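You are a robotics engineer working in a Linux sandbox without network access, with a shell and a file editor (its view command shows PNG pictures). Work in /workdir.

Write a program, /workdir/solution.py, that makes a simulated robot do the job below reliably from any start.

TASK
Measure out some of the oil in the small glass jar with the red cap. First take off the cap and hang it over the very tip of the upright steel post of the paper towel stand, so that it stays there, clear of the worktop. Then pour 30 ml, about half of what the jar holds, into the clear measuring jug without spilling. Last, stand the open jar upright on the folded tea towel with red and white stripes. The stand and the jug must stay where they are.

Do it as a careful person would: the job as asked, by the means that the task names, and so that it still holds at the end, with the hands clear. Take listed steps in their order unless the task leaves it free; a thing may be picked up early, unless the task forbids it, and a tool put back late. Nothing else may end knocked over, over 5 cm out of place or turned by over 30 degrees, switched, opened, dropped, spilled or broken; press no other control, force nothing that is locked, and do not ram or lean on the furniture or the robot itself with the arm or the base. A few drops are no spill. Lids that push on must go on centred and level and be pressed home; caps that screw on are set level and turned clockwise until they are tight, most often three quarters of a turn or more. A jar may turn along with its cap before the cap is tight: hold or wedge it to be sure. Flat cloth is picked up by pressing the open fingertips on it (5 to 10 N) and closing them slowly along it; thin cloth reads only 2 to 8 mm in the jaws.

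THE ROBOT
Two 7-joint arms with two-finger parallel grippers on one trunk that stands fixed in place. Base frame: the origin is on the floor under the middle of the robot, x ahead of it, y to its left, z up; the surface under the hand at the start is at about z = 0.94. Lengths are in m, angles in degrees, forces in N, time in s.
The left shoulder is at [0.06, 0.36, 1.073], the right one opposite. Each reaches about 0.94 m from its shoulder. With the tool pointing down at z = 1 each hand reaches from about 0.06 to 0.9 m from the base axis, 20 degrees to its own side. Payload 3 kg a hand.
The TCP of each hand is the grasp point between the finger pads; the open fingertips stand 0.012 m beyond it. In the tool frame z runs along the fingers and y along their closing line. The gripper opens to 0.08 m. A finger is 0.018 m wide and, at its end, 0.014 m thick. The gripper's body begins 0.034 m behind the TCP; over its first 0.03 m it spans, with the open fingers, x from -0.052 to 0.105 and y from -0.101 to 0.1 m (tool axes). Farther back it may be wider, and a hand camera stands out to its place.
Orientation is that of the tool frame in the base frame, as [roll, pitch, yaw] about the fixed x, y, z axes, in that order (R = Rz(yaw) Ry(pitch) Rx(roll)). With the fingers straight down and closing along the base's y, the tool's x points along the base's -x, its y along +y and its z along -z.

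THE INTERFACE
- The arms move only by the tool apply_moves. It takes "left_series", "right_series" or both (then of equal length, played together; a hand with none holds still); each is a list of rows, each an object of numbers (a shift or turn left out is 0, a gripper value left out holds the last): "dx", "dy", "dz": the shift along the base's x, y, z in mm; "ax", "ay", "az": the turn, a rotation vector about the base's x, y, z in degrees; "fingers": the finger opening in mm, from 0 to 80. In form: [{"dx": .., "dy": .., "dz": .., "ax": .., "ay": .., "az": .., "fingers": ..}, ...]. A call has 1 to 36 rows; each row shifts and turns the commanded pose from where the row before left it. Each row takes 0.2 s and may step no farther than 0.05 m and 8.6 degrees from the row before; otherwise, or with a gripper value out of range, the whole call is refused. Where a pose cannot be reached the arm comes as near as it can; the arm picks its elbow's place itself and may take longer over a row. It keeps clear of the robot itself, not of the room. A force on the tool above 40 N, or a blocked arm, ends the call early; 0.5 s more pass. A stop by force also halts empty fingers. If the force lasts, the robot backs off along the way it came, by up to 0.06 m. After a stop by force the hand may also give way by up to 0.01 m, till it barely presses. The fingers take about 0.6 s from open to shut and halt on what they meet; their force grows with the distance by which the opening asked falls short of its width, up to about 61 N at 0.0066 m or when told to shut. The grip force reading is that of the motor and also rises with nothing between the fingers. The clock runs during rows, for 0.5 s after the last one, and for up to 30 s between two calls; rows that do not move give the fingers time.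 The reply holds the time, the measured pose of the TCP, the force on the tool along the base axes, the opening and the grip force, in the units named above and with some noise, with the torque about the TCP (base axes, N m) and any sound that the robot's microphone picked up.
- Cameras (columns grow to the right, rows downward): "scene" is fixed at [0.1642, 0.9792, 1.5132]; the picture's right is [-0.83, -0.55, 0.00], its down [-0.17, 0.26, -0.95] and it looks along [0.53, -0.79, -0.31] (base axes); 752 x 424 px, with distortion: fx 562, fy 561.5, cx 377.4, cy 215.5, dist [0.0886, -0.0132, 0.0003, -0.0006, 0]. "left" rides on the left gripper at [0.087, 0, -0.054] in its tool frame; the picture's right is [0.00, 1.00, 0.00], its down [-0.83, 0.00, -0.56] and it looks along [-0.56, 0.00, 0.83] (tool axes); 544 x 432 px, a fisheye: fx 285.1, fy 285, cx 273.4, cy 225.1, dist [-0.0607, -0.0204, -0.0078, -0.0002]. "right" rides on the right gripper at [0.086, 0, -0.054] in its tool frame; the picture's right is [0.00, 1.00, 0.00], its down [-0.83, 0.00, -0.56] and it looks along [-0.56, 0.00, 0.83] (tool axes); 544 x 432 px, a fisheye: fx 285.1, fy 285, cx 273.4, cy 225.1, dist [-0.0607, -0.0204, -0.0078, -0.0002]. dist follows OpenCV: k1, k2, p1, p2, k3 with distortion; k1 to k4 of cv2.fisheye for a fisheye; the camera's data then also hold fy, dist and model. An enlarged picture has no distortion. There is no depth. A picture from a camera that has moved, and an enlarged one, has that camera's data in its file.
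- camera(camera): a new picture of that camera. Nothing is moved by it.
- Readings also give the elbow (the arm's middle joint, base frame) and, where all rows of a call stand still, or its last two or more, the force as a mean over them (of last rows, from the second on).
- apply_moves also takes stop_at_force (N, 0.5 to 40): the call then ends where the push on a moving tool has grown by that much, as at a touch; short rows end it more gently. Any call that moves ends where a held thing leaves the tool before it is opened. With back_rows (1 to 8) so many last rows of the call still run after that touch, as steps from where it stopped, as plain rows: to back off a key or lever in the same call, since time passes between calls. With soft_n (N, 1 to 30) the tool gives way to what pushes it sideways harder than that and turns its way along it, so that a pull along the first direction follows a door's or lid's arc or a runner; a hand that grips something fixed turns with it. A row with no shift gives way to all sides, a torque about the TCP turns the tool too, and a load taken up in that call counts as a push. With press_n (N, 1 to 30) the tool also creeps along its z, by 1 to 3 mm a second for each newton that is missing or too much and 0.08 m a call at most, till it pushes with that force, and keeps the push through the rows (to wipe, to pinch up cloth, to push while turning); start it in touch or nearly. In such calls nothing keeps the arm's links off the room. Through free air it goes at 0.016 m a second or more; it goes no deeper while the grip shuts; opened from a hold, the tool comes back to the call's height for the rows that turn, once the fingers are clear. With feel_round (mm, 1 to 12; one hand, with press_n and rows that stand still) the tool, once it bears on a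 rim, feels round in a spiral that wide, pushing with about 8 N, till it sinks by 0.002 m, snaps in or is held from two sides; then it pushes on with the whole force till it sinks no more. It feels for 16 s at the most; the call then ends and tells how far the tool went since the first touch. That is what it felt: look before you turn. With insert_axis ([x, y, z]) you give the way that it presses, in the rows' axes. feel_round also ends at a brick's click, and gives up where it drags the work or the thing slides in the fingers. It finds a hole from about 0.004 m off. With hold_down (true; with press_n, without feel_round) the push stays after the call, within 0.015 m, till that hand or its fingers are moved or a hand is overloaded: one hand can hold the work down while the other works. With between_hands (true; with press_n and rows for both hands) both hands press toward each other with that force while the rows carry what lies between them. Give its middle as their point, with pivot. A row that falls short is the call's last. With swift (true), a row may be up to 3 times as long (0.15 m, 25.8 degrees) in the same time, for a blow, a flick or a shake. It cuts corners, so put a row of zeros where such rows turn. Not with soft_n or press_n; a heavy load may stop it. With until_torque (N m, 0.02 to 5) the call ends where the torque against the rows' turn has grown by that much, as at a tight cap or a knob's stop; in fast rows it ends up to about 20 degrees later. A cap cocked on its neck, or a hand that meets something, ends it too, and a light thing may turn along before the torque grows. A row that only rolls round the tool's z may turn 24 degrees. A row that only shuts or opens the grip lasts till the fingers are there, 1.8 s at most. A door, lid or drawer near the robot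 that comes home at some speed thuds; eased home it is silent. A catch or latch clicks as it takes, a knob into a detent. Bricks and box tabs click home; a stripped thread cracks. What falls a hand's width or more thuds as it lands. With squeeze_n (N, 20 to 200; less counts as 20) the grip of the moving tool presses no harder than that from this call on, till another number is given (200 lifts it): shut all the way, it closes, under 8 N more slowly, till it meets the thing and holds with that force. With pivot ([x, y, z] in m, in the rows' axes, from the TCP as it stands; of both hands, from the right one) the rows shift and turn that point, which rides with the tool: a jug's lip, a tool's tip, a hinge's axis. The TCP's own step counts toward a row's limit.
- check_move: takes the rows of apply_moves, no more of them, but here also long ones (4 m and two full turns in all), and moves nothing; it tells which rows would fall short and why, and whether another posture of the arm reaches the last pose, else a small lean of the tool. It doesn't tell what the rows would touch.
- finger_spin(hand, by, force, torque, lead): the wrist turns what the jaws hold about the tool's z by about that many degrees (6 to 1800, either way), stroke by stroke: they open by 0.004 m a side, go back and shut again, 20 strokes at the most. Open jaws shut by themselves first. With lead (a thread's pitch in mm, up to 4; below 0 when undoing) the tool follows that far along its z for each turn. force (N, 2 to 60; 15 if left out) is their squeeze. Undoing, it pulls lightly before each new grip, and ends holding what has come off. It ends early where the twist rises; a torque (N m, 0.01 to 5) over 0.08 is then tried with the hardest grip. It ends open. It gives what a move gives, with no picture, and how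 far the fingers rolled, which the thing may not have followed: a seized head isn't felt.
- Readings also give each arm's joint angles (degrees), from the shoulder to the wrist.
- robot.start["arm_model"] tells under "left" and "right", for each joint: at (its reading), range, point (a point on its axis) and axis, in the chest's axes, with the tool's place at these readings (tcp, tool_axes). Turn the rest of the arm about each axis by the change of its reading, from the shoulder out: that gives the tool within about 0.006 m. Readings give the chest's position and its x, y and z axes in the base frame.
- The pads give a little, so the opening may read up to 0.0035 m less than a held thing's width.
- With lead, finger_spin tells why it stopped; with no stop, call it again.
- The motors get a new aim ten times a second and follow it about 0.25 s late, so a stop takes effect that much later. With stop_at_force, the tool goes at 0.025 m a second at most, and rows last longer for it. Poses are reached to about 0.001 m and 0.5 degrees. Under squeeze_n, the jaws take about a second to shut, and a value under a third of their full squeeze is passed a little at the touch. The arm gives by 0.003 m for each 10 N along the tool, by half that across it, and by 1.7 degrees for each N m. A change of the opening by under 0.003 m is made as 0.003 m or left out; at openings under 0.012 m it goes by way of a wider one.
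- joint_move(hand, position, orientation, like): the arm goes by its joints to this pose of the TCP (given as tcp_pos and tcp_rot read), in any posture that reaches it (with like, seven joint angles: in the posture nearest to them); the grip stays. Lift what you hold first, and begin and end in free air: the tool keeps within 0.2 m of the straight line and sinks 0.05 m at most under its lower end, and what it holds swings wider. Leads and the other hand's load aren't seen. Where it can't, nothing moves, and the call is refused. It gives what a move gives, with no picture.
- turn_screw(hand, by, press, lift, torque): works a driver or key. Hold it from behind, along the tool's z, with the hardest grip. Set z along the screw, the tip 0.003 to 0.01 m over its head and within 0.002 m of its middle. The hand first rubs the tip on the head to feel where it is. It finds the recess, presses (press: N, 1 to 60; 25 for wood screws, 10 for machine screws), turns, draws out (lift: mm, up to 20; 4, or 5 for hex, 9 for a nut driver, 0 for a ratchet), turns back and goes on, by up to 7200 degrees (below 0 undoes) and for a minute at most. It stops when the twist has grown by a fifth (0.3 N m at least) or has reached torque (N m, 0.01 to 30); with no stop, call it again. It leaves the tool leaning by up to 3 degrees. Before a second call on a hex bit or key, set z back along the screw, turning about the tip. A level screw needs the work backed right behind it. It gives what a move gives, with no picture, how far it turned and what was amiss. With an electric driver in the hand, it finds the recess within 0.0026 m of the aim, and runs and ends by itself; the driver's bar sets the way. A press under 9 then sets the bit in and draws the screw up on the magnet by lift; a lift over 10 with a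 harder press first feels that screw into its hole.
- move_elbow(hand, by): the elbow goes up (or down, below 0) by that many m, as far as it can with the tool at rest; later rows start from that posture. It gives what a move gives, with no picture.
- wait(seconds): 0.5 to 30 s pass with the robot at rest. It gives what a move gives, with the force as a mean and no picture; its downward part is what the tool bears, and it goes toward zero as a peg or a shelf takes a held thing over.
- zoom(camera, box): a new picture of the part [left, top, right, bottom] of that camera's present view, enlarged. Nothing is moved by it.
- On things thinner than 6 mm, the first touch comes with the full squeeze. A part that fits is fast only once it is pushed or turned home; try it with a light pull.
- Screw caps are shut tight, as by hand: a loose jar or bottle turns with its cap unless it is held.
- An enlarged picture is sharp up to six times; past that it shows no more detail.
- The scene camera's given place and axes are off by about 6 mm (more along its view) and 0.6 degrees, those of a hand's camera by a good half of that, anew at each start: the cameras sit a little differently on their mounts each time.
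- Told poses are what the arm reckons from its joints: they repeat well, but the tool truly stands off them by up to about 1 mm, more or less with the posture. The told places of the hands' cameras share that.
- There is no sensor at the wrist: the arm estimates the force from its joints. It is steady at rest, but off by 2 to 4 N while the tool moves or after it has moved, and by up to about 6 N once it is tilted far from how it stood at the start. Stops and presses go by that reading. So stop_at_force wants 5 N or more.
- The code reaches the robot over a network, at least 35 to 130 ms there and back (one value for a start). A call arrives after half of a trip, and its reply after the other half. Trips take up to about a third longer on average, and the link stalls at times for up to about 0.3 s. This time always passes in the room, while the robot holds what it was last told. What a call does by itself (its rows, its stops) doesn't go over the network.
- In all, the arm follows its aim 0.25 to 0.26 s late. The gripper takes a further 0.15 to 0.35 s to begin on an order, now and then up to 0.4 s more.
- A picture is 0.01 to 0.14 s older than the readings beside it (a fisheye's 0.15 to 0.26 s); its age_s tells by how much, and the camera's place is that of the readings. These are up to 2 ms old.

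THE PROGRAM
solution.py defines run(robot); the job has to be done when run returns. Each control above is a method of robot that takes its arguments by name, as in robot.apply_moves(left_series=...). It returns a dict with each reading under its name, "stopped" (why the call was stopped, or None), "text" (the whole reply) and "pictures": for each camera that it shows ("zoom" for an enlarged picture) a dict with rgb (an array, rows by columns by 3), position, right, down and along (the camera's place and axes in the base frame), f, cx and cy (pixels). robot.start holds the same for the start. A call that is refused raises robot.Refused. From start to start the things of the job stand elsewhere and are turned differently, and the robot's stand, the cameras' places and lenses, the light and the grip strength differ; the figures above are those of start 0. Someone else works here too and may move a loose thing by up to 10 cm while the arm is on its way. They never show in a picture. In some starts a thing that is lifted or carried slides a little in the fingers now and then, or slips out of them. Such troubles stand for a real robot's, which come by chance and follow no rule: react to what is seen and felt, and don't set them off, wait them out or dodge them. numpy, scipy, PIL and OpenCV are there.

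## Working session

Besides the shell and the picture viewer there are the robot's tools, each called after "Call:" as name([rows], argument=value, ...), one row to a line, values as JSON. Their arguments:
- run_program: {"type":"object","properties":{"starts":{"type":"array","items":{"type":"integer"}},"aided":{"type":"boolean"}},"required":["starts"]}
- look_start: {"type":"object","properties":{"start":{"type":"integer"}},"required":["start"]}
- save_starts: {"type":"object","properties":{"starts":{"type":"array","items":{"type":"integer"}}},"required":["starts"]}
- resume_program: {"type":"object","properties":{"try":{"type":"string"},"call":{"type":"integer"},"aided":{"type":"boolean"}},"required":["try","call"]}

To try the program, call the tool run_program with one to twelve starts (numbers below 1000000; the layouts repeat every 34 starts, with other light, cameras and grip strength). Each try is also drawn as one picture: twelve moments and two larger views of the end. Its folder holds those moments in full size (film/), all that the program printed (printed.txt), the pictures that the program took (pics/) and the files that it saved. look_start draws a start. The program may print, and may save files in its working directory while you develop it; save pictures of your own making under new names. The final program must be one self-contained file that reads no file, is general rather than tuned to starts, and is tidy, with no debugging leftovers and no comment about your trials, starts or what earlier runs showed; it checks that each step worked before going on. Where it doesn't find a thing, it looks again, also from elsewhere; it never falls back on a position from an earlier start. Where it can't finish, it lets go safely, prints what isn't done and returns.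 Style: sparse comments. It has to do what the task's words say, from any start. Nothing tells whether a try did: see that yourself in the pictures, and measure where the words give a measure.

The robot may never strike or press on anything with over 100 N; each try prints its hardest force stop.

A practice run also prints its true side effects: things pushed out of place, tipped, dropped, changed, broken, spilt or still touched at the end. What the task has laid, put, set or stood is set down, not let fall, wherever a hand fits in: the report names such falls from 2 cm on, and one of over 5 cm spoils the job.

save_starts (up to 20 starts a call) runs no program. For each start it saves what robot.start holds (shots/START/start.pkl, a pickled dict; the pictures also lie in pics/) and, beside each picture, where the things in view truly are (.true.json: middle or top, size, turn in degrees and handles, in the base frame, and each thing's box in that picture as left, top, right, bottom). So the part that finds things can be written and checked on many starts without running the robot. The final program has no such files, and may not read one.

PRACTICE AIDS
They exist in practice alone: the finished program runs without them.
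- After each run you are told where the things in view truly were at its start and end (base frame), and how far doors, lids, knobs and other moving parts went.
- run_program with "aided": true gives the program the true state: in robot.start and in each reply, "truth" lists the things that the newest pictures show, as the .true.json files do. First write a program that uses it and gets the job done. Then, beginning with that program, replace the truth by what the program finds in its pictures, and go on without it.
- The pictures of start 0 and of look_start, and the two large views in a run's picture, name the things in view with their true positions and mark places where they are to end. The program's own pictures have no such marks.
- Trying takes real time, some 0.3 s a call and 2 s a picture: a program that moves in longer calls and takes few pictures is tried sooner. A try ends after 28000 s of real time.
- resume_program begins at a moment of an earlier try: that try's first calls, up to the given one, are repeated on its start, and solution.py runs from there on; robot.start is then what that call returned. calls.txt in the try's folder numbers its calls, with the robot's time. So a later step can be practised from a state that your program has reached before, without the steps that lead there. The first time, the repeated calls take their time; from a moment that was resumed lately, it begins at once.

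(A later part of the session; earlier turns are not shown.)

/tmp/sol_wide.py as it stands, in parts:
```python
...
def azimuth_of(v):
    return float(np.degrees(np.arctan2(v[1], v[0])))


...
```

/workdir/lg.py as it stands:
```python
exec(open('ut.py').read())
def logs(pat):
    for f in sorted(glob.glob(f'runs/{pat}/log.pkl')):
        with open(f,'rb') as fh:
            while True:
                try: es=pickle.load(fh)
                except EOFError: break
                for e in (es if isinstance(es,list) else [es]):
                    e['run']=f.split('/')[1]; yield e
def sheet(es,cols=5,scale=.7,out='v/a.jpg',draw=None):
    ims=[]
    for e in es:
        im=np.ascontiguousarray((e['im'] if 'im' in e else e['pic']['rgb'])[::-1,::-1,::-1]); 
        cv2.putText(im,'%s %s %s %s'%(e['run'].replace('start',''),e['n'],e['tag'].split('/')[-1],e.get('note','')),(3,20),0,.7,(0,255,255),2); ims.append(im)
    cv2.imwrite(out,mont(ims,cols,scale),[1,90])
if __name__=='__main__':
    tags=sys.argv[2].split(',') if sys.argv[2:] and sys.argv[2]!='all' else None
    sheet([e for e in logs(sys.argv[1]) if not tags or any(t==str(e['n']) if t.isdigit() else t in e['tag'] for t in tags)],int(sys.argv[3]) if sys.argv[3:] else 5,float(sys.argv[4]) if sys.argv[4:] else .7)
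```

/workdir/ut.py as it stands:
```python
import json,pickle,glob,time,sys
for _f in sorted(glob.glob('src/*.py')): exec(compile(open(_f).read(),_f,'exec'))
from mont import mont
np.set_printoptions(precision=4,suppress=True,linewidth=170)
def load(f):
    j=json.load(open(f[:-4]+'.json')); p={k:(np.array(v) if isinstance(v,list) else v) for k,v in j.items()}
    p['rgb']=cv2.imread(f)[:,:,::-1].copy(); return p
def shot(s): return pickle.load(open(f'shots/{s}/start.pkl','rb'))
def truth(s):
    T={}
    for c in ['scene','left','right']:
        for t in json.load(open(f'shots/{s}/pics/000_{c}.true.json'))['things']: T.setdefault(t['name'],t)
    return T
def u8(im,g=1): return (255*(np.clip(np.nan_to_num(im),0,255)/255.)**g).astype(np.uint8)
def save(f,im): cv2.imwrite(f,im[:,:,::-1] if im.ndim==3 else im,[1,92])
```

```bash
cd /workdir; grep -h "finge" runs/01[578]_*/dev.txt | cut -c1-260 | head -50; echo; grep -n "unscrew\|take_cap" runs/018_start119/dev.txt | cut -c1-240 | head -50
```

```text
43 attempt/open_jar/unscrew finge 105.8 right [0.3995, 0.0002, 1.3753] F [-1.5, -0.9, -0.4] w 0.0451 0.0377 it has come off its thread and is still held 0.0], [0.0, 0.0, 1.0]]|fingers rolled: -250.0|strokes: 2|stopped: it has come off its thread and is still h
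39 attempt/open_jar/unscrew finge 108.0 right [0.4003, -0.0019, 1.3743] F [0.1, -0.5, 1.2] w 0.044 0.0381 it has come off its thread and is still held 0.0], [0.0, 0.0, 1.0]]|fingers rolled: -250.0|strokes: 2|stopped: it has come off its thread and is still hel
51 attempt/open_jar/unscrew finge 119.9 right [0.399, 0.0007, 1.3752] F [-3.1, 2.2, -1.9] w 0.0447 0.0381 it has come off its thread and is still held 0.0], [0.0, 0.0, 1.0]]|fingers rolled: -280.0|strokes: 3|stopped: it has come off its thread and is still hel
43 attempt/open_jar/unscrew finge 108.5 right [0.3993, -0.0025, 1.3742] F [0.2, 0.0, 0.0] w 0.0441 0.038 it has come off its thread and is still held 0.0], [0.0, 0.0, 1.0]]|fingers rolled: -280.0|strokes: 3|stopped: it has come off its thread and is still held
57 attempt/open_jar/unscrew finge 128.1 right [0.4004, -0.0027, 1.3751] F [1.1, -0.1, -1.2] w 0.0442 0.0378 it has come off its thread and is still held 0.0], [0.0, 0.0, 1.0]]|fingers rolled: -250.0|strokes: 2|stopped: it has come off its thread and is still h
42 attempt/open_jar/unscrew finge 113.5 right [0.4005, -0.0013, 1.3753] F [0.3, 0.7, -0.9] w 0.0443 0.0375 it has come off its thread and is still held 0.0], [0.0, 0.0, 1.0]]|fingers rolled: -280.0|strokes: 3|stopped: it has come off its thread and is still he
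41 attempt/open_jar/unscrew finge 108.4 right [0.3999, -0.0006, 1.3747] F [-1.2, -0.1, -2.6] w 0.0448 0.0385 it has come off its thread and is still held 0.0], [0.0, 0.0, 1.0]]|fingers rolled: -250.0|strokes: 2|stopped: it has come off its thread and is still 
45 attempt/open_jar/unscrew finge 112.7 right [0.3994, 0.0002, 1.3752] F [-1.7, -0.2, 0.1] w 0.0443 0.0378 it has come off its thread and is still held 0.0], [0.0, 0.0, 1.0]]|fingers rolled: -280.0|strokes: 3|stopped: it has come off its thread and is still he
37 attempt/open_jar/unscrew finge 98.9 right [0.4002, -0.0007, 1.3739] F [0.0, -1.4, -1.5] w 0.045 0.0381 it has come off its thread and is still held 0.0], [0.0, 0.0, 1.0]]|fingers rolled: -250.0|strokes: 2|stopped: it has come off its thread and is still hel
41 attempt/open_jar/unscrew finge 108.5 left [0.4, -0.0004, 1.3747] F [0.8, -1.2, -1.5] w 0.0381 0.0448 it has come off its thread and is still held 0.0], [0.0, 0.0, 1.0]]|fingers rolled: -250.0|strokes: 2|stopped: it has come off its thread and is still held
43 attempt/open_jar/unscrew finge 108.0 right [0.3998, 0.0009, 1.3744] F [-1.3, 1.7, -1.7] w 0.045 0.0382 it has come off its thread and is still held 0.0], [0.0, 0.0, 1.0]]|fingers rolled: -280.0|strokes: 3|stopped: it has come off its thread and is still hel
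46 attempt/open_jar/unscrew finge 116.0 left [0.4005, -0.0007, 1.3749] F [1.1, 1.0, -0.8] w 0.0379 0.0449 it has come off its thread and is still held 0.0], [0.0, 0.0, 1.0]]|fingers rolled: -250.0|strokes: 2|stopped: it has come off its thread and is still hel
36 attempt/open_jar/unscrew finge 98.2 right [0.401, 0.0007, 1.3748] F [1.4, -0.6, 1.4] w 0.0451 0.0379 it has come off its thread and is still held 0.0], [0.0, 0.0, 1.0]]|fingers rolled: -250.0|strokes: 2|stopped: it has come off its thread and is still held
45 attempt/open_jar/unscrew finge 117.0 right [0.4007, -0.0004, 1.3721] F [1.2, 1.8, -3.3] w 0.0448 0.0384 it has come off its thread and is still held 0.0], [0.0, 0.0, 1.0]]|fingers rolled: -280.0|strokes: 3|stopped: it has come off its thread and is still he
44 attempt/open_jar/unscrew finge 110.6 right [0.4007, -0.0019, 1.3743] F [1.1, -0.4, -1.2] w 0.0444 0.0381 it has come off its thread and is still held 0.0], [0.0, 0.0, 1.0]]|fingers rolled: -280.0|strokes: 3|stopped: it has come off its thread and is still h
76 attempt/hang/hang_cap/reach joint_move RAISED the cap slipped out of the fingers 162.6 [0.4003, -0.0007, 1.3079] [0.7409, -0.0422, 1.2845]
DRAW BACK the cap slipped out of the fingers
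52 attempt/open_jar/unscrew finge 124.4 right [0.4, -0.0002, 1.3715] F [-1.0, -1.2, -0.2] w 0.0445 0.0386 it has come off its thread and is still held 0.0], [0.0, 0.0, 1.0]]|fingers rolled: -280.0|strokes: 3|stopped: it has come off its thread and is still hel
96 attempt/hang/hang_cap/shift/slide apply_moves RAISED the cap slipped out of the fingers 193.9 [0.4003, -0.0003, 1.3069] [0.6804, -0.2073, 1.2813]
DRAW BACK the cap slipped out of the fingers
43 attempt/open_jar/unscrew finge 106.0 right [0.3999, -0.0005, 1.3749] F [0.7, -2.9, -3.5] w 0.0448 0.0376 it has come off its thread and is still held 0.0], [0.0, 0.0, 1.0]]|fingers rolled: -280.0|strokes: 3|stopped: it has come off its thread and is still h
18 attempt/open_jar/pick_jar/shift/slide apply_moves RAISED the jar slipped out of the fingers 54.1 [0.5432, 0.2139, 1.1166] [0.4198, -0.3898, 1.3731]
DRAW BACK the jar slipped out of the fingers
46 attempt/open_jar/unscrew finge 114.3 right [0.4003, -0.0011, 1.3747] F [-0.1, 0.3, -1.4] w 0.0449 0.0386 it has come off its thread and is still held 0.0], [0.0, 0.0, 1.0]]|fingers rolled: -280.0|strokes: 3|stopped: it has come off its thread and is still h
55 attempt/open_jar/unscrew finge 129.3 right [0.4, 0.001, 1.3751] F [-0.8, 0.3, -0.7] w 0.0449 0.038 it has come off its thread and is still held 0.0], [0.0, 0.0, 1.0]]|fingers rolled: -250.0|strokes: 2|stopped: it has come off its thread and is still held
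42 attempt/open_jar/unscrew finge 111.1 right [0.4015, -0.0011, 1.3747] F [-1.0, 2.2, 0.0] w 0.0442 0.0376 it has come off its thread and is still held 0.0], [0.0, 0.0, 1.0]]|fingers rolled: -280.0|strokes: 3|stopped: it has come off its thread and is still he
40 attempt/open_jar/unscrew finge 103.7 right [0.3988, -0.0016, 1.3733] F [-1.7, 0.9, 1.1] w 0.0443 0.0376 it has come off its thread and is still held 0.0], [0.0, 0.0, 1.0]]|fingers rolled: -280.0|strokes: 3|stopped: it has come off its thread and is still he
17 attempt/open_jar/pick_jar/shift/slide apply_moves RAISED the jar slipped out of the fingers 49.8 [0.4199, 0.3899, 1.3729] [0.3895, -0.0041, 1.1081]
DRAW BACK the jar slipped out of the fingers
41 attempt/open_jar/unscrew finge 103.9 right [0.4001, -0.0017, 1.3732] F [-0.2, -0.7, 0.8] w 0.044 0.0386 it has come off its thread and is still held 0.0], [0.0, 0.0, 1.0]]|fingers rolled: -280.0|strokes: 3|stopped: it has come off its thread and is still he
46 attempt/open_jar/unscrew finge 110.9 right [0.4, -0.0006, 1.3747] F [-0.2, 0.5, -1.0] w 0.0444 0.0375 it has come off its thread and is still held 0.0], [0.0, 0.0, 1.0]]|fingers rolled: -250.0|strokes: 2|stopped: it has come off its thread and is still held
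74 attempt/hang/hang_cap/see_post/drop wait RAISED the cap slipped out of the fingers 157.0 [0.3989, 0.0003, 1.3058] [0.7012, 0.0143, 1.2839]
DRAW BACK the cap slipped out of the fingers
42 attempt/open_jar/unscrew finge 106.6 right [0.3999, -0.0001, 1.3744] F [-0.7, -2.4, -0.2] w 0.0444 0.0383 it has come off its thread and is still held 0.0], [0.0, 0.0, 1.0]]|fingers rolled: -250.0|strokes: 2|stopped: it has come off its thread and is still 
70 attempt/hang/hang_cap/see_post/drop wait RAISED the cap slipped out of the fingers 154.0 [0.3988, -0.0015, 1.3067] [0.6412, -0.126, 1.284]
DRAW BACK the cap slipped out of the fingers
46 attempt/open_jar/unscrew finge 113.3 right [0.3999, -0.0005, 1.3737] F [1.3, -0.1, 0.6] w 0.0447 0.0384 it has come off its thread and is still held 0.0], [0.0, 0.0, 1.0]]|fingers rolled: -280.0|strokes: 3|stopped: it has come off its thread and is still he
73 attempt/hang/hang_cap/see_post/drop wait RAISED the cap slipped out of the fingers 158.5 [0.4007, 0.0002, 1.3083] [0.5629, -0.0231, 1.2835]
DRAW BACK the cap slipped out of the fingers
43 attempt/open_jar/unscrew finge 107.2 right [0.4012, -0.0013, 1.3746] F [0.4, -0.2, -2.7] w 0.0442 0.0378 it has come off its thread and is still held 0.0], [0.0, 0.0, 1.0]]|fingers rolled: -280.0|strokes: 3|stopped: it has come off its thread and is still h
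71 attempt/lay_cap_down/set_down/carry_over/reach joint_move RAISED the cap slipped out of the fingers 148.6 [0.3958, -0.0182, 1.3288] [0.3484, -0.12, 1.3093]
DRAW BACK the cap slipped out of the fingers
44 attempt/open_jar/unscrew finge 112.1 right [0.4002, -0.0001, 1.3748] F [0.0, -1.4, -0.2] w 0.0448 0.038 it has come off its thread and is still held 0.0], [0.0, 0.0, 1.0]]|fingers rolled: -250.0|strokes: 2|stopped: it has come off its thread and is still he
71 attempt/hang/hang_cap/see_post/drop wait RAISED the cap slipped out of the fingers 158.0 [0.3999, -0.0025, 1.3064] [0.7487, -0.0061, 1.2838]
DRAW BACK the cap slipped out of the fingers
42 attempt/open_jar/unscrew finge 108.3 left [0.3986, -0.0013, 1.375] F [2.0, -0.2, 2.8] w 0.0384 0.0449 it has come off its thread and is still held 0.0], [0.0, 0.0, 1.0]]|fingers rolled: -250.0|strokes: 2|stopped: it has come off its thread and is still held
70 attempt/hang/hang_cap/see_post/drop wait RAISED the cap slipped out of the fingers 157.3 [0.5318, 0.461, 1.2837] [0.4, 0.0014, 1.2836]
DRAW BACK the cap slipped out of the fingers
45 attempt/open_jar/unscrew finge 111.5 right [0.3996, 0.0003, 1.3729] F [0.4, 0.4, -0.5] w 0.045 0.0387 it has come off its thread and is still held 0.0], [0.0, 0.0, 1.0]]|fingers rolled: -280.0|strokes: 3|stopped: it has come off its thread and is still held
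66 attempt/hang/hang_cap/reach joint_move RAISED the cap slipped out of the fingers 151.2 [0.4013, -0.0019, 1.3058] [0.594, -0.1328, 1.3394]

44:36 attempt/open_jar/unscrew/grip_cap/reach joint 74.1 right [0.4, -0.0001, 1.4063] F [1.1, 0.7, -2.1] w 0.0448 0.0797  dq 1
45:38   PIC attempt/open_jar/unscrew/grip_cap/see_cap right {'left': [0.4002, -0.0002, 1.2652]} TRUE foot [0.4, 0.001, 1.2645] 0 -170.0 cap [0.4, 0.002, 1.371] 0
47:39 attempt/open_jar/unscrew/grip_cap/approach/slide apply 76.3 right [0.4001, -0.0001, 1.4061] F [1.1, 0.7, -2.0] w 0.0448 0.0797  
48:40 attempt/open_jar/unscrew/grip_cap/approach/feel apply 79.0 right [0.4007, 0.0002, 1.3659] F [-0.8, -0.2, 0.1] w 0.0448 0.0797  
49:41 attempt/open_jar/unscrew/grip_cap/shut_on/grip apply 81.2 right [0.4006, 0.0002, 1.366] F [-1.4, 0.0, 0.0] w 0.0448 0.0374  
50:42 attempt/open_jar/unscrew/slide apply 87.1 right [0.4007, -0.0006, 1.3664] F [1.1, -4.0, 0.3] w 0.0442 0.0374  
51:43 attempt/open_jar/unscrew finge 107.2 right [0.4012, -0.0013, 1.3746] F [0.4, -0.2, -2.7] w 0.0442 0.0378 it has come off its thread and is still held 0.0], [0.0, 0.0, 1.0]]|fingers rolled: -280.0|strokes: 3|stopped: it has come off it
52:44 attempt/open_jar/unscrew/shut_on/grip apply 108.5 right [0.4013, -0.0013, 1.3745] F [0.4, -0.3, -2.7] w 0.0442 0.0374  
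53:45 attempt/open_jar/unscrew/feel apply 110.5 right [0.4013, -0.0016, 1.3864] F [-0.3, -0.8, -2.5] w 0.0442 0.0374  
54:46 attempt/open_jar/unscrew/feel apply 112.2 right [0.4015, -0.0016, 1.3798] F [0.5, -0.4, -0.4] w 0.0442 0.0374 stopped in row 6 (right hand): the force on the tool changed by as much as was asked; the commanded pose now lies on the row
55:47 attempt/open_jar/unscrew/let_go/grip apply 113.8 right [0.4016, -0.0015, 1.3798] F [0.5, -0.4, -0.3] w 0.0442 0.0534  
56:48 attempt/open_jar/unscrew/let_go/back_off/shift/slide apply 115.1 right [0.4015, -0.0013, 1.4296] F [1.0, 0.1, -1.6] w 0.0442 0.0534  
57:49 attempt/open_jar/unscrew/let_go/grip apply 116.9 right [0.4015, -0.0015, 1.4295] F [1.0, 0.0, -1.4] w 0.0442 0.08  
58:50 attempt/hang/take_cap/show_jar/slide apply 117.6 left [0.3999, -0.0022, 1.3081] F [-0.2, 1.2, -0.9] w 0.0442 0.08  
59:51 attempt/hang/take_cap/reach/slide apply 118.4 right [0.3997, 0.0, 1.4307] F [1.5, -0.7, -0.9] w 0.0442 0.08  
60:53   PIC attempt/hang/take_cap/see_cap right {'left': [0.4002, -0.0002, 1.2655]} TRUE foot [0.4, -0.001, 1.2655] 1 -165.0 cap [0.397, 0.003, 1.376] 1
62:54 attempt/hang/take_cap/reach joint 121.5 right [0.375, -0.0402, 1.4497] F [2.1, 1.6, -2.3] w 0.0442 0.08  dq 2
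63:55 attempt/hang/take_cap/reach joint 123.0 right [0.3507, -0.0864, 1.4613] F [0.7, 1.9, -0.9] w 0.0442 0.08  dq 0
64:56 attempt/hang/take_cap/reach joint 124.8 right [0.3985, -0.0555, 1.4105] F [1.3, -0.3, 0.5] w 0.0442 0.08  dq 0
65:58   PIC attempt/hang/take_cap/see_cap right {'left': [0.4001, 0.0005, 1.2652]} TRUE foot [0.4, 0.0, 1.2645] 1 -165.0 cap [0.397, 0.003, 1.376] 1
67:59 attempt/hang/take_cap/approach/slide apply 127.1 right [0.3977, -0.0309, 1.3927] F [2.8, -1.0, -0.8] w 0.0442 0.08  
68:60 attempt/hang/take_cap/approach/feel apply 129.9 right [0.3972, 0.0018, 1.37] F [1.6, -1.1, -1.2] w 0.0442 0.08  
69:61 attempt/hang/take_cap/shut_on/grip apply 133.6 right [0.3979, 0.0016, 1.3702] F [2.6, -2.1, -0.7] w 0.0442 0.0381  
70:62 attempt/hang/take_cap/shift/slide apply 136.1 right [0.3977, 0.0047, 1.3878] F [1.9, -0.1, -5.3] w 0.0442 0.0381 stopped in row 10 (right hand): the force on the tool passed its limit at 42 N (the readings are from after the stop); th
```

```bash
cd /workdir; cut -c1-230 runs/018_start118/dev.txt | head -90
```

```text
      find_island (([0.3541, -0.0116, 0.0] yaw0) 0.6896) (11.9s)
      find_stand ([0.8195, -0.2389, 1.254] 0.8349) (6.3s)
      find_jug ([0.5893, 0.1617, 1.085] 0.1554) (21.8s)
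1 attempt/prepare/survey/look_over/reach joint 9.8 left [0.5122, 0.1913, 1.3257] F [0.6, -1.2, 0.3] w 0.0799 0.0799  dq 1
3   PIC attempt/prepare/survey/look_over left {} TRUE foot [0.597, -0.275, 0.9395] 0 144.0 cap [0.597, -0.275, 1.046] 0
      find_jug ([0.5903, 0.1636, 1.085] 0.1731) (14.3s)
      find_handle [[-0.2419, -0.9703, 0.0], [-0.1736, -0.9848, 0.0]] (0.0s)
      find_towel (([0.9541, 0.2613, 0.954] yaw108) 0.8194000124931335) (0.6s)
      find_cap (([0.5997, -0.2798, 1.035] [0.0, 0.0, 1.0]) 0.9574) (2.0s)
4 attempt/open_jar/pick_jar/park/reach joint 21.2 left [0.4198, 0.3902, 1.373] F [2.2, 0.1, -0.4] w 0.0799 0.0799  dq 0
5 attempt/open_jar/pick_jar/grip_from_above/reach joint 25.1 right [0.5106, -0.2493, 1.3239] F [0.3, 1.2, 1.5] w 0.0799 0.0799  dq 2
6 attempt/open_jar/pick_jar/grip_from_above/reach joint 26.6 right [0.5992, -0.2795, 1.1158] F [0.1, 2.5, 0.6] w 0.0799 0.0799  dq 3
8   PIC attempt/open_jar/pick_jar/grip_from_above/centre_cap/see_cap right {} TRUE foot [0.597, -0.275, 0.9395] 0 144.0 cap [0.597, -0.275, 1.046] 0
      fit_cap ([0.5984, -0.2765, 1.0459] 0.9902) (1.8s)
9 attempt/open_jar/pick_jar/grip_from_above/centre_cap/slide apply 34.8 right [0.5999, -0.28, 1.1159] F [-2.1, 2.4, -0.6] w 0.0799 0.0799  
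11   PIC attempt/open_jar/pick_jar/grip_from_above/centre_cap/see_cap right {} TRUE foot [0.597, -0.275, 0.9395] 0 144.0 cap [0.597, -0.275, 1.046] 0
      fit_cap ([0.5981, -0.2743, 1.0461] 0.9815) (1.6s)
12 attempt/open_jar/pick_jar/grip_from_above/approach/slide apply 38.9 right [0.5973, -0.2756, 1.0758] F [0.1, 1.2, 1.5] w 0.0799 0.0799  
13 attempt/open_jar/pick_jar/grip_from_above/approach/feel apply 41.5 right [0.5971, -0.276, 1.036] F [0.6, 1.4, 0.3] w 0.0799 0.0799  
15   PIC attempt/open_jar/pick_jar/grip_from_above/see_cap right {} TRUE foot [0.597, -0.275, 0.9395] 0 144.0 cap [0.597, -0.275, 1.046] 0
      fit_cap ([0.5976, -0.2745, 1.046] 0.6157) (0.0s)
16 attempt/open_jar/pick_jar/grip_from_above/shut_on/grip apply 44.7 right [0.5971, -0.276, 1.0362] F [0.4, 1.5, 0.3] w 0.0799 0.0381  
17 attempt/open_jar/pick_jar/shift/slide apply 46.9 right [0.5967, -0.2756, 1.0559] F [0.4, 3.5, -3.0] w 0.0799 0.0377  
18 attempt/open_jar/pick_jar/shift/slide apply 48.5 right [0.5974, -0.2757, 1.1167] F [-1.1, 1.8, -1.2] w 0.0799 0.0377  
19 attempt/open_jar/give_to_holder/slide apply 51.1 right [0.5972, -0.2753, 1.0766] F [0.4, 1.6, -2.5] w 0.0799 0.0377  
DEV DROP
23 attempt/open_jar/give_to_holder/give_to_holder/present/reach joint 59.3 right [0.5689, -0.141, 1.2233] F [1.0, 1.9, -2.5] w 0.0799 0.0377  dq 3
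24 attempt/open_jar/give_to_holder/give_to_holder/present/reach joint 60.9 right [0.4003, 0.0, 1.3608] F [0.8, 1.5, -2.7] w 0.0799 0.0377  dq 5
25 attempt/open_jar/give_to_holder/give_to_holder/stand_by/reach joint 62.8 left [0.4122, 0.2176, 1.3177] F [1.5, -1.3, -0.4] w 0.0799 0.0377  dq 1
26 attempt/open_jar/give_to_holder/give_to_holder/stand_by/reach joint 64.5 left [0.3999, 0.1196, 1.3075] F [2.8, 0.0, -1.3] w 0.0799 0.0377  dq 0
28   PIC attempt/open_jar/give_to_holder/give_to_holder/hanging_foot/see_cap right {'right': [0.3998, -0.0, 1.2648]} TRUE foot [0.4, 0.0, 1.2635] 1 161.0 cap [0.4, 0.0, 1.37] 1
      fit_cap ([0.3998, -0.0, 1.3707] 0.7123) (0.0s)
29   PIC attempt/open_jar/give_to_holder/give_to_holder left {'right': [0.3998, -0.0, 1.2647]} TRUE foot [0.4, 0.0, 1.2635] 1 161.0 cap [0.4, 0.0, 1.37] 1
      fit_label (80.1048 [0.4013, -0.0, 1.2627] 0.7853999733924866) (0.0s)
30 attempt/open_jar/give_to_holder/give_to_holder/take_jar/approach/slide apply 67.9 left [0.4004, 0.0378, 1.307] F [3.5, -1.2, -1.2] w 0.0799 0.0377  
31 attempt/open_jar/give_to_holder/give_to_holder/take_jar/approach/feel apply 70.7 left [0.3995, -0.0015, 1.3067] F [3.3, -0.1, 0.4] w 0.0799 0.0377  
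32 attempt/open_jar/give_to_holder/give_to_holder/take_jar/shut_on/grip apply 73.1 left [0.4, -0.0014, 1.3065] F [3.9, -0.5, -0.2] w 0.0448 0.0377  
33 attempt/open_jar/give_to_holder/give_to_holder/take_jar/let_go/grip apply 75.3 right [0.4029, -0.0016, 1.3611] F [7.4, 1.1, 1.2] w 0.0448 0.0529  
34 attempt/open_jar/give_to_holder/give_to_holder/take_jar/let_go/back_off/shift/slide apply 76.7 right [0.405, 0.0005, 1.3788] F [0.1, 2.3, 0.2] w 0.0448 0.0536 stopped in row 4 (left hand): the force on the tool passed its limit
DRAW BACK the right hand was stopped: stopped in row 4 (left hand): the force on the tool passed its limit at 43 N (the readings are from after the stop); the commanded pose is now the measured one
35 attempt/draw_back/draw_back/grip apply 78.5 right [0.4099, -0.0023, 1.3784] F [13.8, 1.9, 0.3] w 0.0448 0.0784  
36 attempt/draw_back/draw_back/back_off/shift/slide apply 79.9 right [0.4127, 0.0012, 1.3957] F [1.6, 2.7, -1.4] w 0.0448 0.0795 stopped in row 4 (right hand): the force on the tool passed its limit at 51 N (the readings are from 
37 attempt/draw_back/draw_back/park/reach joint 81.1 right [0.4103, -0.0147, 1.4015] F [0.9, 1.3, 0.3] w 0.0448 0.0795 stopped (right hand): the force on the tool passed its limit at 47 N (the readings are from after the stop); th
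38 attempt/open_jar/take_by_cap/grip_cap/reach joint 82.5 right [0.3896, -0.0101, 1.4451] F [-1.4, 1.1, -0.2] w 0.0448 0.0795  dq 6
40   PIC attempt/open_jar/take_by_cap/grip_cap/see_cap right {'left': [0.3908, -0.0105, 1.3034]} TRUE foot [0.39, -0.01, 1.3025] 1 160.0 cap [0.39, -0.011, 1.409] 1
      fit_cap ([0.3912, -0.0109, 1.4096] 0.9824) (0.4s)
41 attempt/open_jar/take_by_cap/grip_cap/approach/slide apply 84.9 right [0.3916, -0.0109, 1.44] F [-0.7, 2.1, 0.4] w 0.0448 0.0795  
42 attempt/open_jar/take_by_cap/grip_cap/approach/feel apply 87.7 right [0.3918, -0.0112, 1.4004] F [-2.8, -0.1, 0.0] w 0.0444 0.0795  
43 attempt/open_jar/take_by_cap/grip_cap/shut_on/grip apply 89.9 right [0.3907, -0.0112, 1.3999] F [-3.7, 1.7, 1.3] w 0.0444 0.0381  
44 attempt/open_jar/take_by_cap/let_go/grip apply 91.7 left [0.3908, -0.0113, 1.3453] F [2.9, -2.2, -0.8] w 0.0607 0.0381  
45 attempt/open_jar/take_by_cap/let_go/back_off/shift/slide apply 93.7 left [0.3931, 0.0787, 1.3443] F [3.8, -1.1, -0.7] w 0.0607 0.0381  
46 attempt/open_jar/take_by_cap/let_go/grip apply 95.4 left [0.3936, 0.0788, 1.3443] F [3.7, -0.6, -1.1] w 0.0795 0.0381  
47 attempt/open_jar/give_to_holder/give_to_holder/present/reach joint 96.5 right [0.3994, -0.0001, 1.3609] F [0.6, 1.9, 0.9] w 0.0795 0.0381  dq 6
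48 attempt/open_jar/give_to_holder/give_to_holder/stand_by/reach joint 97.5 left [0.4, 0.1208, 1.3065] F [3.0, -1.5, -0.1] w 0.0795 0.0381  dq 0
50   PIC attempt/open_jar/give_to_holder/give_to_holder/hanging_foot/see_cap right {'right': [0.4001, 0.0002, 1.2646]} TRUE foot [0.4, 0.001, 1.2635] 1 160.0 cap [0.4, 0.0, 1.37] 1
      fit_cap ([0.4002, 0.0002, 1.3702] 0.7768) (0.0s)
51   PIC attempt/open_jar/give_to_holder/give_to_holder left {'right': [0.4002, 0.0002, 1.2642]} TRUE foot [0.4, 0.001, 1.2635] 1 160.0 cap [0.4, 0.0, 1.37] 1
      fit_label (75.5034 [0.3992, 0.0002, 1.2652] 0.7689999938011169) (0.0s)
52 attempt/open_jar/give_to_holder/give_to_holder/take_jar/approach/slide apply 100.8 left [0.4002, 0.0375, 1.3063] F [3.5, -1.3, 0.6] w 0.0795 0.0381  
53 attempt/open_jar/give_to_holder/give_to_holder/take_jar/approach/feel apply 103.6 left [0.4002, -0.0011, 1.3059] F [2.9, -1.4, -0.2] w 0.0795 0.0381  
54 attempt/open_jar/give_to_holder/give_to_holder/take_jar/shut_on/grip apply 105.6 left [0.4003, -0.001, 1.3059] F [2.8, -1.3, -0.4] w 0.0448 0.0381  
55 attempt/open_jar/give_to_holder/give_to_holder/take_jar/let_go/grip apply 107.4 right [0.403, -0.0014, 1.3608] F [7.9, -0.5, -0.2] w 0.0448 0.0533  
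56 attempt/open_jar/give_to_holder/give_to_holder/take_jar/let_go/back_off/shift/slide apply 108.9 right [0.4048, 0.0006, 1.3779] F [0.5, 1.9, -0.7] w 0.0448 0.054 stopped in row 4 (right hand): the force on the tool passed its li
DRAW BACK the right hand was stopped: stopped in row 4 (right hand): the force on the tool passed its limit at 44 N (the readings are from after the stop); the commanded pose is now the measured one
57 attempt/draw_back/draw_back/grip apply 110.7 right [0.4096, -0.0023, 1.3779] F [14.4, 1.4, 1.5] w 0.0448 0.0788  
58 attempt/draw_back/draw_back/back_off/shift/slide apply 112.1 right [0.4132, 0.0008, 1.3979] F [0.8, 3.2, 0.7] w 0.0444 0.0799 stopped in row 4 (right hand): the force on the tool passed its limit at 53 N (the readings are from 
59 attempt/draw_back/draw_back/park/reach joint 114.2 right [0.4674, -0.2148, 1.4402] F [1.8, 1.0, 0.4] w 0.0455 0.0799  dq 0
60 attempt/draw_back/draw_back/park/reach joint 116.0 right [0.4197, -0.3902, 1.3726] F [-2.0, 0.9, 0.4] w 0.0455 0.0799  dq 0
61 attempt/open_jar/take_by_cap/grip_cap/reach joint 117.4 right [0.3955, -0.3112, 1.4013] F [-0.8, 0.4, -0.7] w 0.0455 0.0799  dq 0
62 attempt/open_jar/take_by_cap/grip_cap/reach joint 119.0 right [0.4215, -0.1503, 1.4417] F [0.7, 1.8, -0.4] w 0.0455 0.0799  dq 1
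63 attempt/open_jar/take_by_cap/grip_cap/reach joint 120.7 right [0.3922, -0.002, 1.4404] F [-1.0, 1.6, -0.7] w 0.0455 0.0799  dq 4
65   PIC attempt/open_jar/take_by_cap/grip_cap/see_cap right {'left': [0.3931, -0.0016, 1.3003]} TRUE foot [0.392, -0.007, 1.3035] 26 172.0 cap [0.393, -0.027, 1.405] 26
      fit_cap ([0.394, -0.0226, 1.4026] 0.8369) (0.4s)
66 attempt/open_jar/take_by_cap/grip_cap/approach/slide apply 123.2 right [0.3943, -0.0228, 1.4322] F [0.9, 2.7, -0.3] w 0.0455 0.0799  
67 attempt/open_jar/take_by_cap/grip_cap/approach/feel apply 126.0 right [0.3942, -0.0228, 1.3928] F [0.6, 2.0, -0.5] w 0.0455 0.0799  
68 attempt/open_jar/take_by_cap/grip_cap/shut_on/grip apply 128.0 right [0.3933, -0.0227, 1.3928] F [-1.1, 2.1, -0.2] w 0.0455 0.0381  
69 attempt/open_jar/take_by_cap/let_go/grip apply 129.8 left [0.3923, -0.0014, 1.3423] F [2.6, 0.0, -1.0] w 0.0614 0.0381  
70 attempt/open_jar/take_by_cap/let_go/back_off/shift/slide apply 131.8 left [0.3936, 0.0883, 1.3392] F [2.4, -1.7, -0.2] w 0.0614 0.0381  
71 attempt/open_jar/take_by_cap/let_go/grip apply 133.4 left [0.3935, 0.0884, 1.3393] F [2.4, -1.3, -0.2] w 0.0799 0.0381  
72 attempt/open_jar/give_to_holder/give_to_holder/present/reach joint 134.3 right [0.3989, 0.0002, 1.3612] F [-1.3, 1.8, 0.3] w 0.0799 0.0381  dq 0
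73 attempt/open_jar/give_to_holder/give_to_holder/stand_by/reach joint 135.3 left [0.4, 0.1205, 1.3067] F [2.4, -2.8, 0.1] w 0.0799 0.0381  dq 0
75   PIC attempt/open_jar/give_to_holder/give_to_holder/hanging_foot/see_cap right {'right': [0.4002, -0.0003, 1.2644]} TRUE foot [0.399, 0.016, 1.2705] 26 171.0 cap [0.399, -0.004, 1.373] 26
      fit_cap ([0.4002, -0.0004, 1.3752] 0.5523) (0.0s)
76   PIC attempt/open_jar/give_to_holder/give_to_holder left {'right': [0.4002, -0.0004, 1.2692]} TRUE foot [0.399, 0.016, 1.2705] 26 171.0 cap [0.399, -0.004, 1.373] 26
      fit_label (270.1125 [0.4002, -0.0004, 1.2692] 0.0) (0.0s)
77 attempt/open_jar/give_to_holder/give_to_holder/present/reach joint 138.7 right [0.3764, -0.0392, 1.4268] F [0.0, 1.6, -1.8] w 0.0799 0.0381  dq 1
78 attempt/open_jar/give_to_holder/give_to_holder/present/reach joint 140.4 right [0.347, -0.0487, 1.462] F [-0.1, 0.9, 0.9] w 0.0799 0.0381  dq 0
79 attempt/open_jar/give_to_holder/give_to_holder/present/reach joint 142.2 right [0.3317, -0.0324, 1.4614] F [-1.0, 0.8, -3.0] w 0.0799 0.0381  dq 2
80 attempt/open_jar/give_to_holder/give_to_holder/present/reach joint 143.7 right [0.4012, 0.0001, 1.3564] F [0.5, 2.5, -0.5] w 0.0799 0.0381  dq 2
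82   PIC attempt/open_jar/give_to_holder/give_to_holder/hanging_foot/see_cap right {'right': [0.4008, -0.0001, 1.2647]} TRUE foot [0.402, -0.015, 1.2665] 25 -9.0 cap [0.401, 0.004, 1.369] 25
```

```bash
cd /workdir; cat > t15.py <<'P'
exec(open('lg.py').read().split("if __name__")[0])
for e in logs(sys.argv[1]):
    if 'give_to_holder' in e['tag'] and e['tag'].endswith('give_to_holder'):
        cap=[h for h in e['held']][0]
        p,R=e['pose'][cap]
        print(e['run'],e['n'],cap,'y az %.0f'%azimuth_of(R[:,1]),'x az %.0f'%azimuth_of(R[:,0]),'z',R[:,2].round(2))
P
python3 t15.py "01[578]_*"; python3 lg.py 018_start118 28,29,38,40,50,51 3 .8
```

```text
015_start18 25 right y az -180 x az -90 z [-0. -0. -1.]
015_start18 29 right y az -130 x az -40 z [-0. -0. -1.]
015_start32 26 right y az 180 x az -90 z [ 0. -0. -1.]
015_start37 24 right y az 180 x az -90 z [-0. -0. -1.]
015_start37 31 right y az 0 x az 90 z [ 0.  0. -1.]
015_start37 36 right y az 45 x az 135 z [-0.  0. -1.]
015_start38 23 right y az -180 x az -90 z [ 0.   -0.01 -1.  ]
015_start38 28 right y az 81 x az 171 z [-0. -0. -1.]
015_start42 24 right y az -180 x az -90 z [-0.  0. -1.]
015_start42 31 right y az -0 x az 90 z [-0. -0. -1.]
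015_start42 41 right y az -30 x az 60 z [-0.  0. -1.]
015_start43 23 right y az 180 x az -90 z [ 0.  0. -1.]
015_start43 28 right y az 100 x az -170 z [ 0. -0. -1.]
015_start48 23 right y az -180 x az -90 z [-0. -0. -1.]
015_start48 27 right y az -136 x az -46 z [ 0. -0. -1.]
015_start49 23 right y az -180 x az -90 z [-0. -0. -1.]
015_start49 30 right y az 0 x az 90 z [ 0. -0. -1.]
015_start50 24 right y az 180 x az -90 z [ 0. -0. -1.]
015_start53 27 left y az 0 x az 90 z [-0.   -0.34 -0.94]
015_start57 24 right y az -180 x az -90 z [-0. -0. -1.]
015_start57 29 right y az 110 x az -160 z [ 0.  0. -1.]
015_start6 24 left y az -0 x az 90 z [ 0.  0. -1.]
015_start6 30 left y az -135 x az -45 z [-0. -0. -1.]
017_start103 23 right y az -180 x az -90 z [ 0. -0. -1.]
017_start104 23 right y az -180 x az -90 z [-0.01 -0.   -1.  ]
017_start104 30 right y az 0 x az 90 z [ 0.  0. -1.]
017_start105 24 right y az 180 x az -90 z [-0. -0. -1.]
017_start105 30 right y az 65 x az 155 z [-0. -0. -1.]
017_start106 24 right y az 180 x az -90 z [ 0. -0. -1.]
017_start106 32 right y az 0 x az 90 z [ 0.    0.01 -1.  ]
017_start106 37 right y az 45 x az 134 z [-0.01  0.01 -1.  ]
017_start107 26 right y az 180 x az -90 z [-0. -0. -1.]
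017_start107 30 right y az 145 x az -125 z [ 0. -0. -1.]
017_start109 24 right y az -180 x az -90 z [-0. -0. -1.]
017_start109 31 right y az 0 x az 90 z [ 0. -0. -1.]
017_start110 23 right y az -180 x az -90 z [-0.    0.01 -1.  ]
017_start110 30 right y az -0 x az 90 z [-0.   -0.01 -1.  ]
017_start110 39 right y az -35 x az 55 z [-0. -0. -1.]
017_start111 23 right y az 180 x az -90 z [-0. -0. -1.]
017_start111 28 right y az 100 x az -170 z [-0. -0. -1.]
017_start112 23 right y az -180 x az -90 z [ 0.  0. -1.]
017_start112 27 right y az 145 x az -124 z [ 0.  0. -1.]
017_start114 23 right y az 180 x az -90 z [-0.  0. -1.]
017_start114 27 right y az 130 x az -140 z [-0.  0. -1.]
018_start115 24 right y az 180 x az -90 z [-0. -0. -1.]
018_start115 30 right y az -75 x az 15 z [ 0. -0. -1.]
018_start116 23 right y az -180 x az -90 z [-0.    0.01 -1.  ]
018_start116 27 right y az -140 x az -50 z [-0.  0. -1.]
018_start117 23 right y az 180 x az -90 z [-0. -0. -1.]
018_start117 30 right y az 0 x az 90 z [ 0.  0. -1.]
018_start118 29 right y az 175 x az -95 z [-0. -0. -1.]
018_start118 51 right y az 180 x az -90 z [-0.  0. -1.]
018_start118 76 right y az -180 x az -90 z [ 0.  0. -1.]
018_start118 83 right y az -0 x az 90 z [ 0. -0. -1.]
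018_start118 89 right y az 179 x az -91 z [-0.  0. -1.]
018_start118 96 right y az -0 x az 90 z [-0. -0. -1.]
018_start119 25 right y az -180 x az -90 z [ 0.  0. -1.]
018_start119 29 right y az 150 x az -120 z [ 0. -0. -1.]
018_start120 24 right y az -180 x az -90 z [-0. -0. -1.]
018_start120 29 right y az -125 x az -35 z [-0. -0. -1.]
018_start121 27 left y az 0 x az 90 z [-0.01 -0.34 -0.94]
018_start122 26 right y az 180 x az -90 z [ 0.01 -0.   -1.  ]
018_start122 30 right y az 130 x az -140 z [ 0.01 -0.01 -1.  ]
018_start123 24 right y az -180 x az -90 z [-0. -0. -1.]
018_start123 31 right y az -0 x az 90 z [ 0.01 -0.   -1.  ]
018_start123 40 right y az -40 x az 50 z [ 0.  0. -1.]
018_start124 52 right y az 180 x az -90 z [ 0. -0. -1.]
018_start124 59 right y az 0 x az 90 z [-0. -0. -1.]
018_start125 24 right y az 180 x az -90 z [-0. -0. -1.]
018_start125 29 right y az 110 x az -160 z [ 0. -0. -1.]
018_start126 23 right y az -180 x az -90 z [-0. -0. -1.]
018_start126 28 right y az -105 x az -15 z [-0.   -0.01 -1.  ]
```

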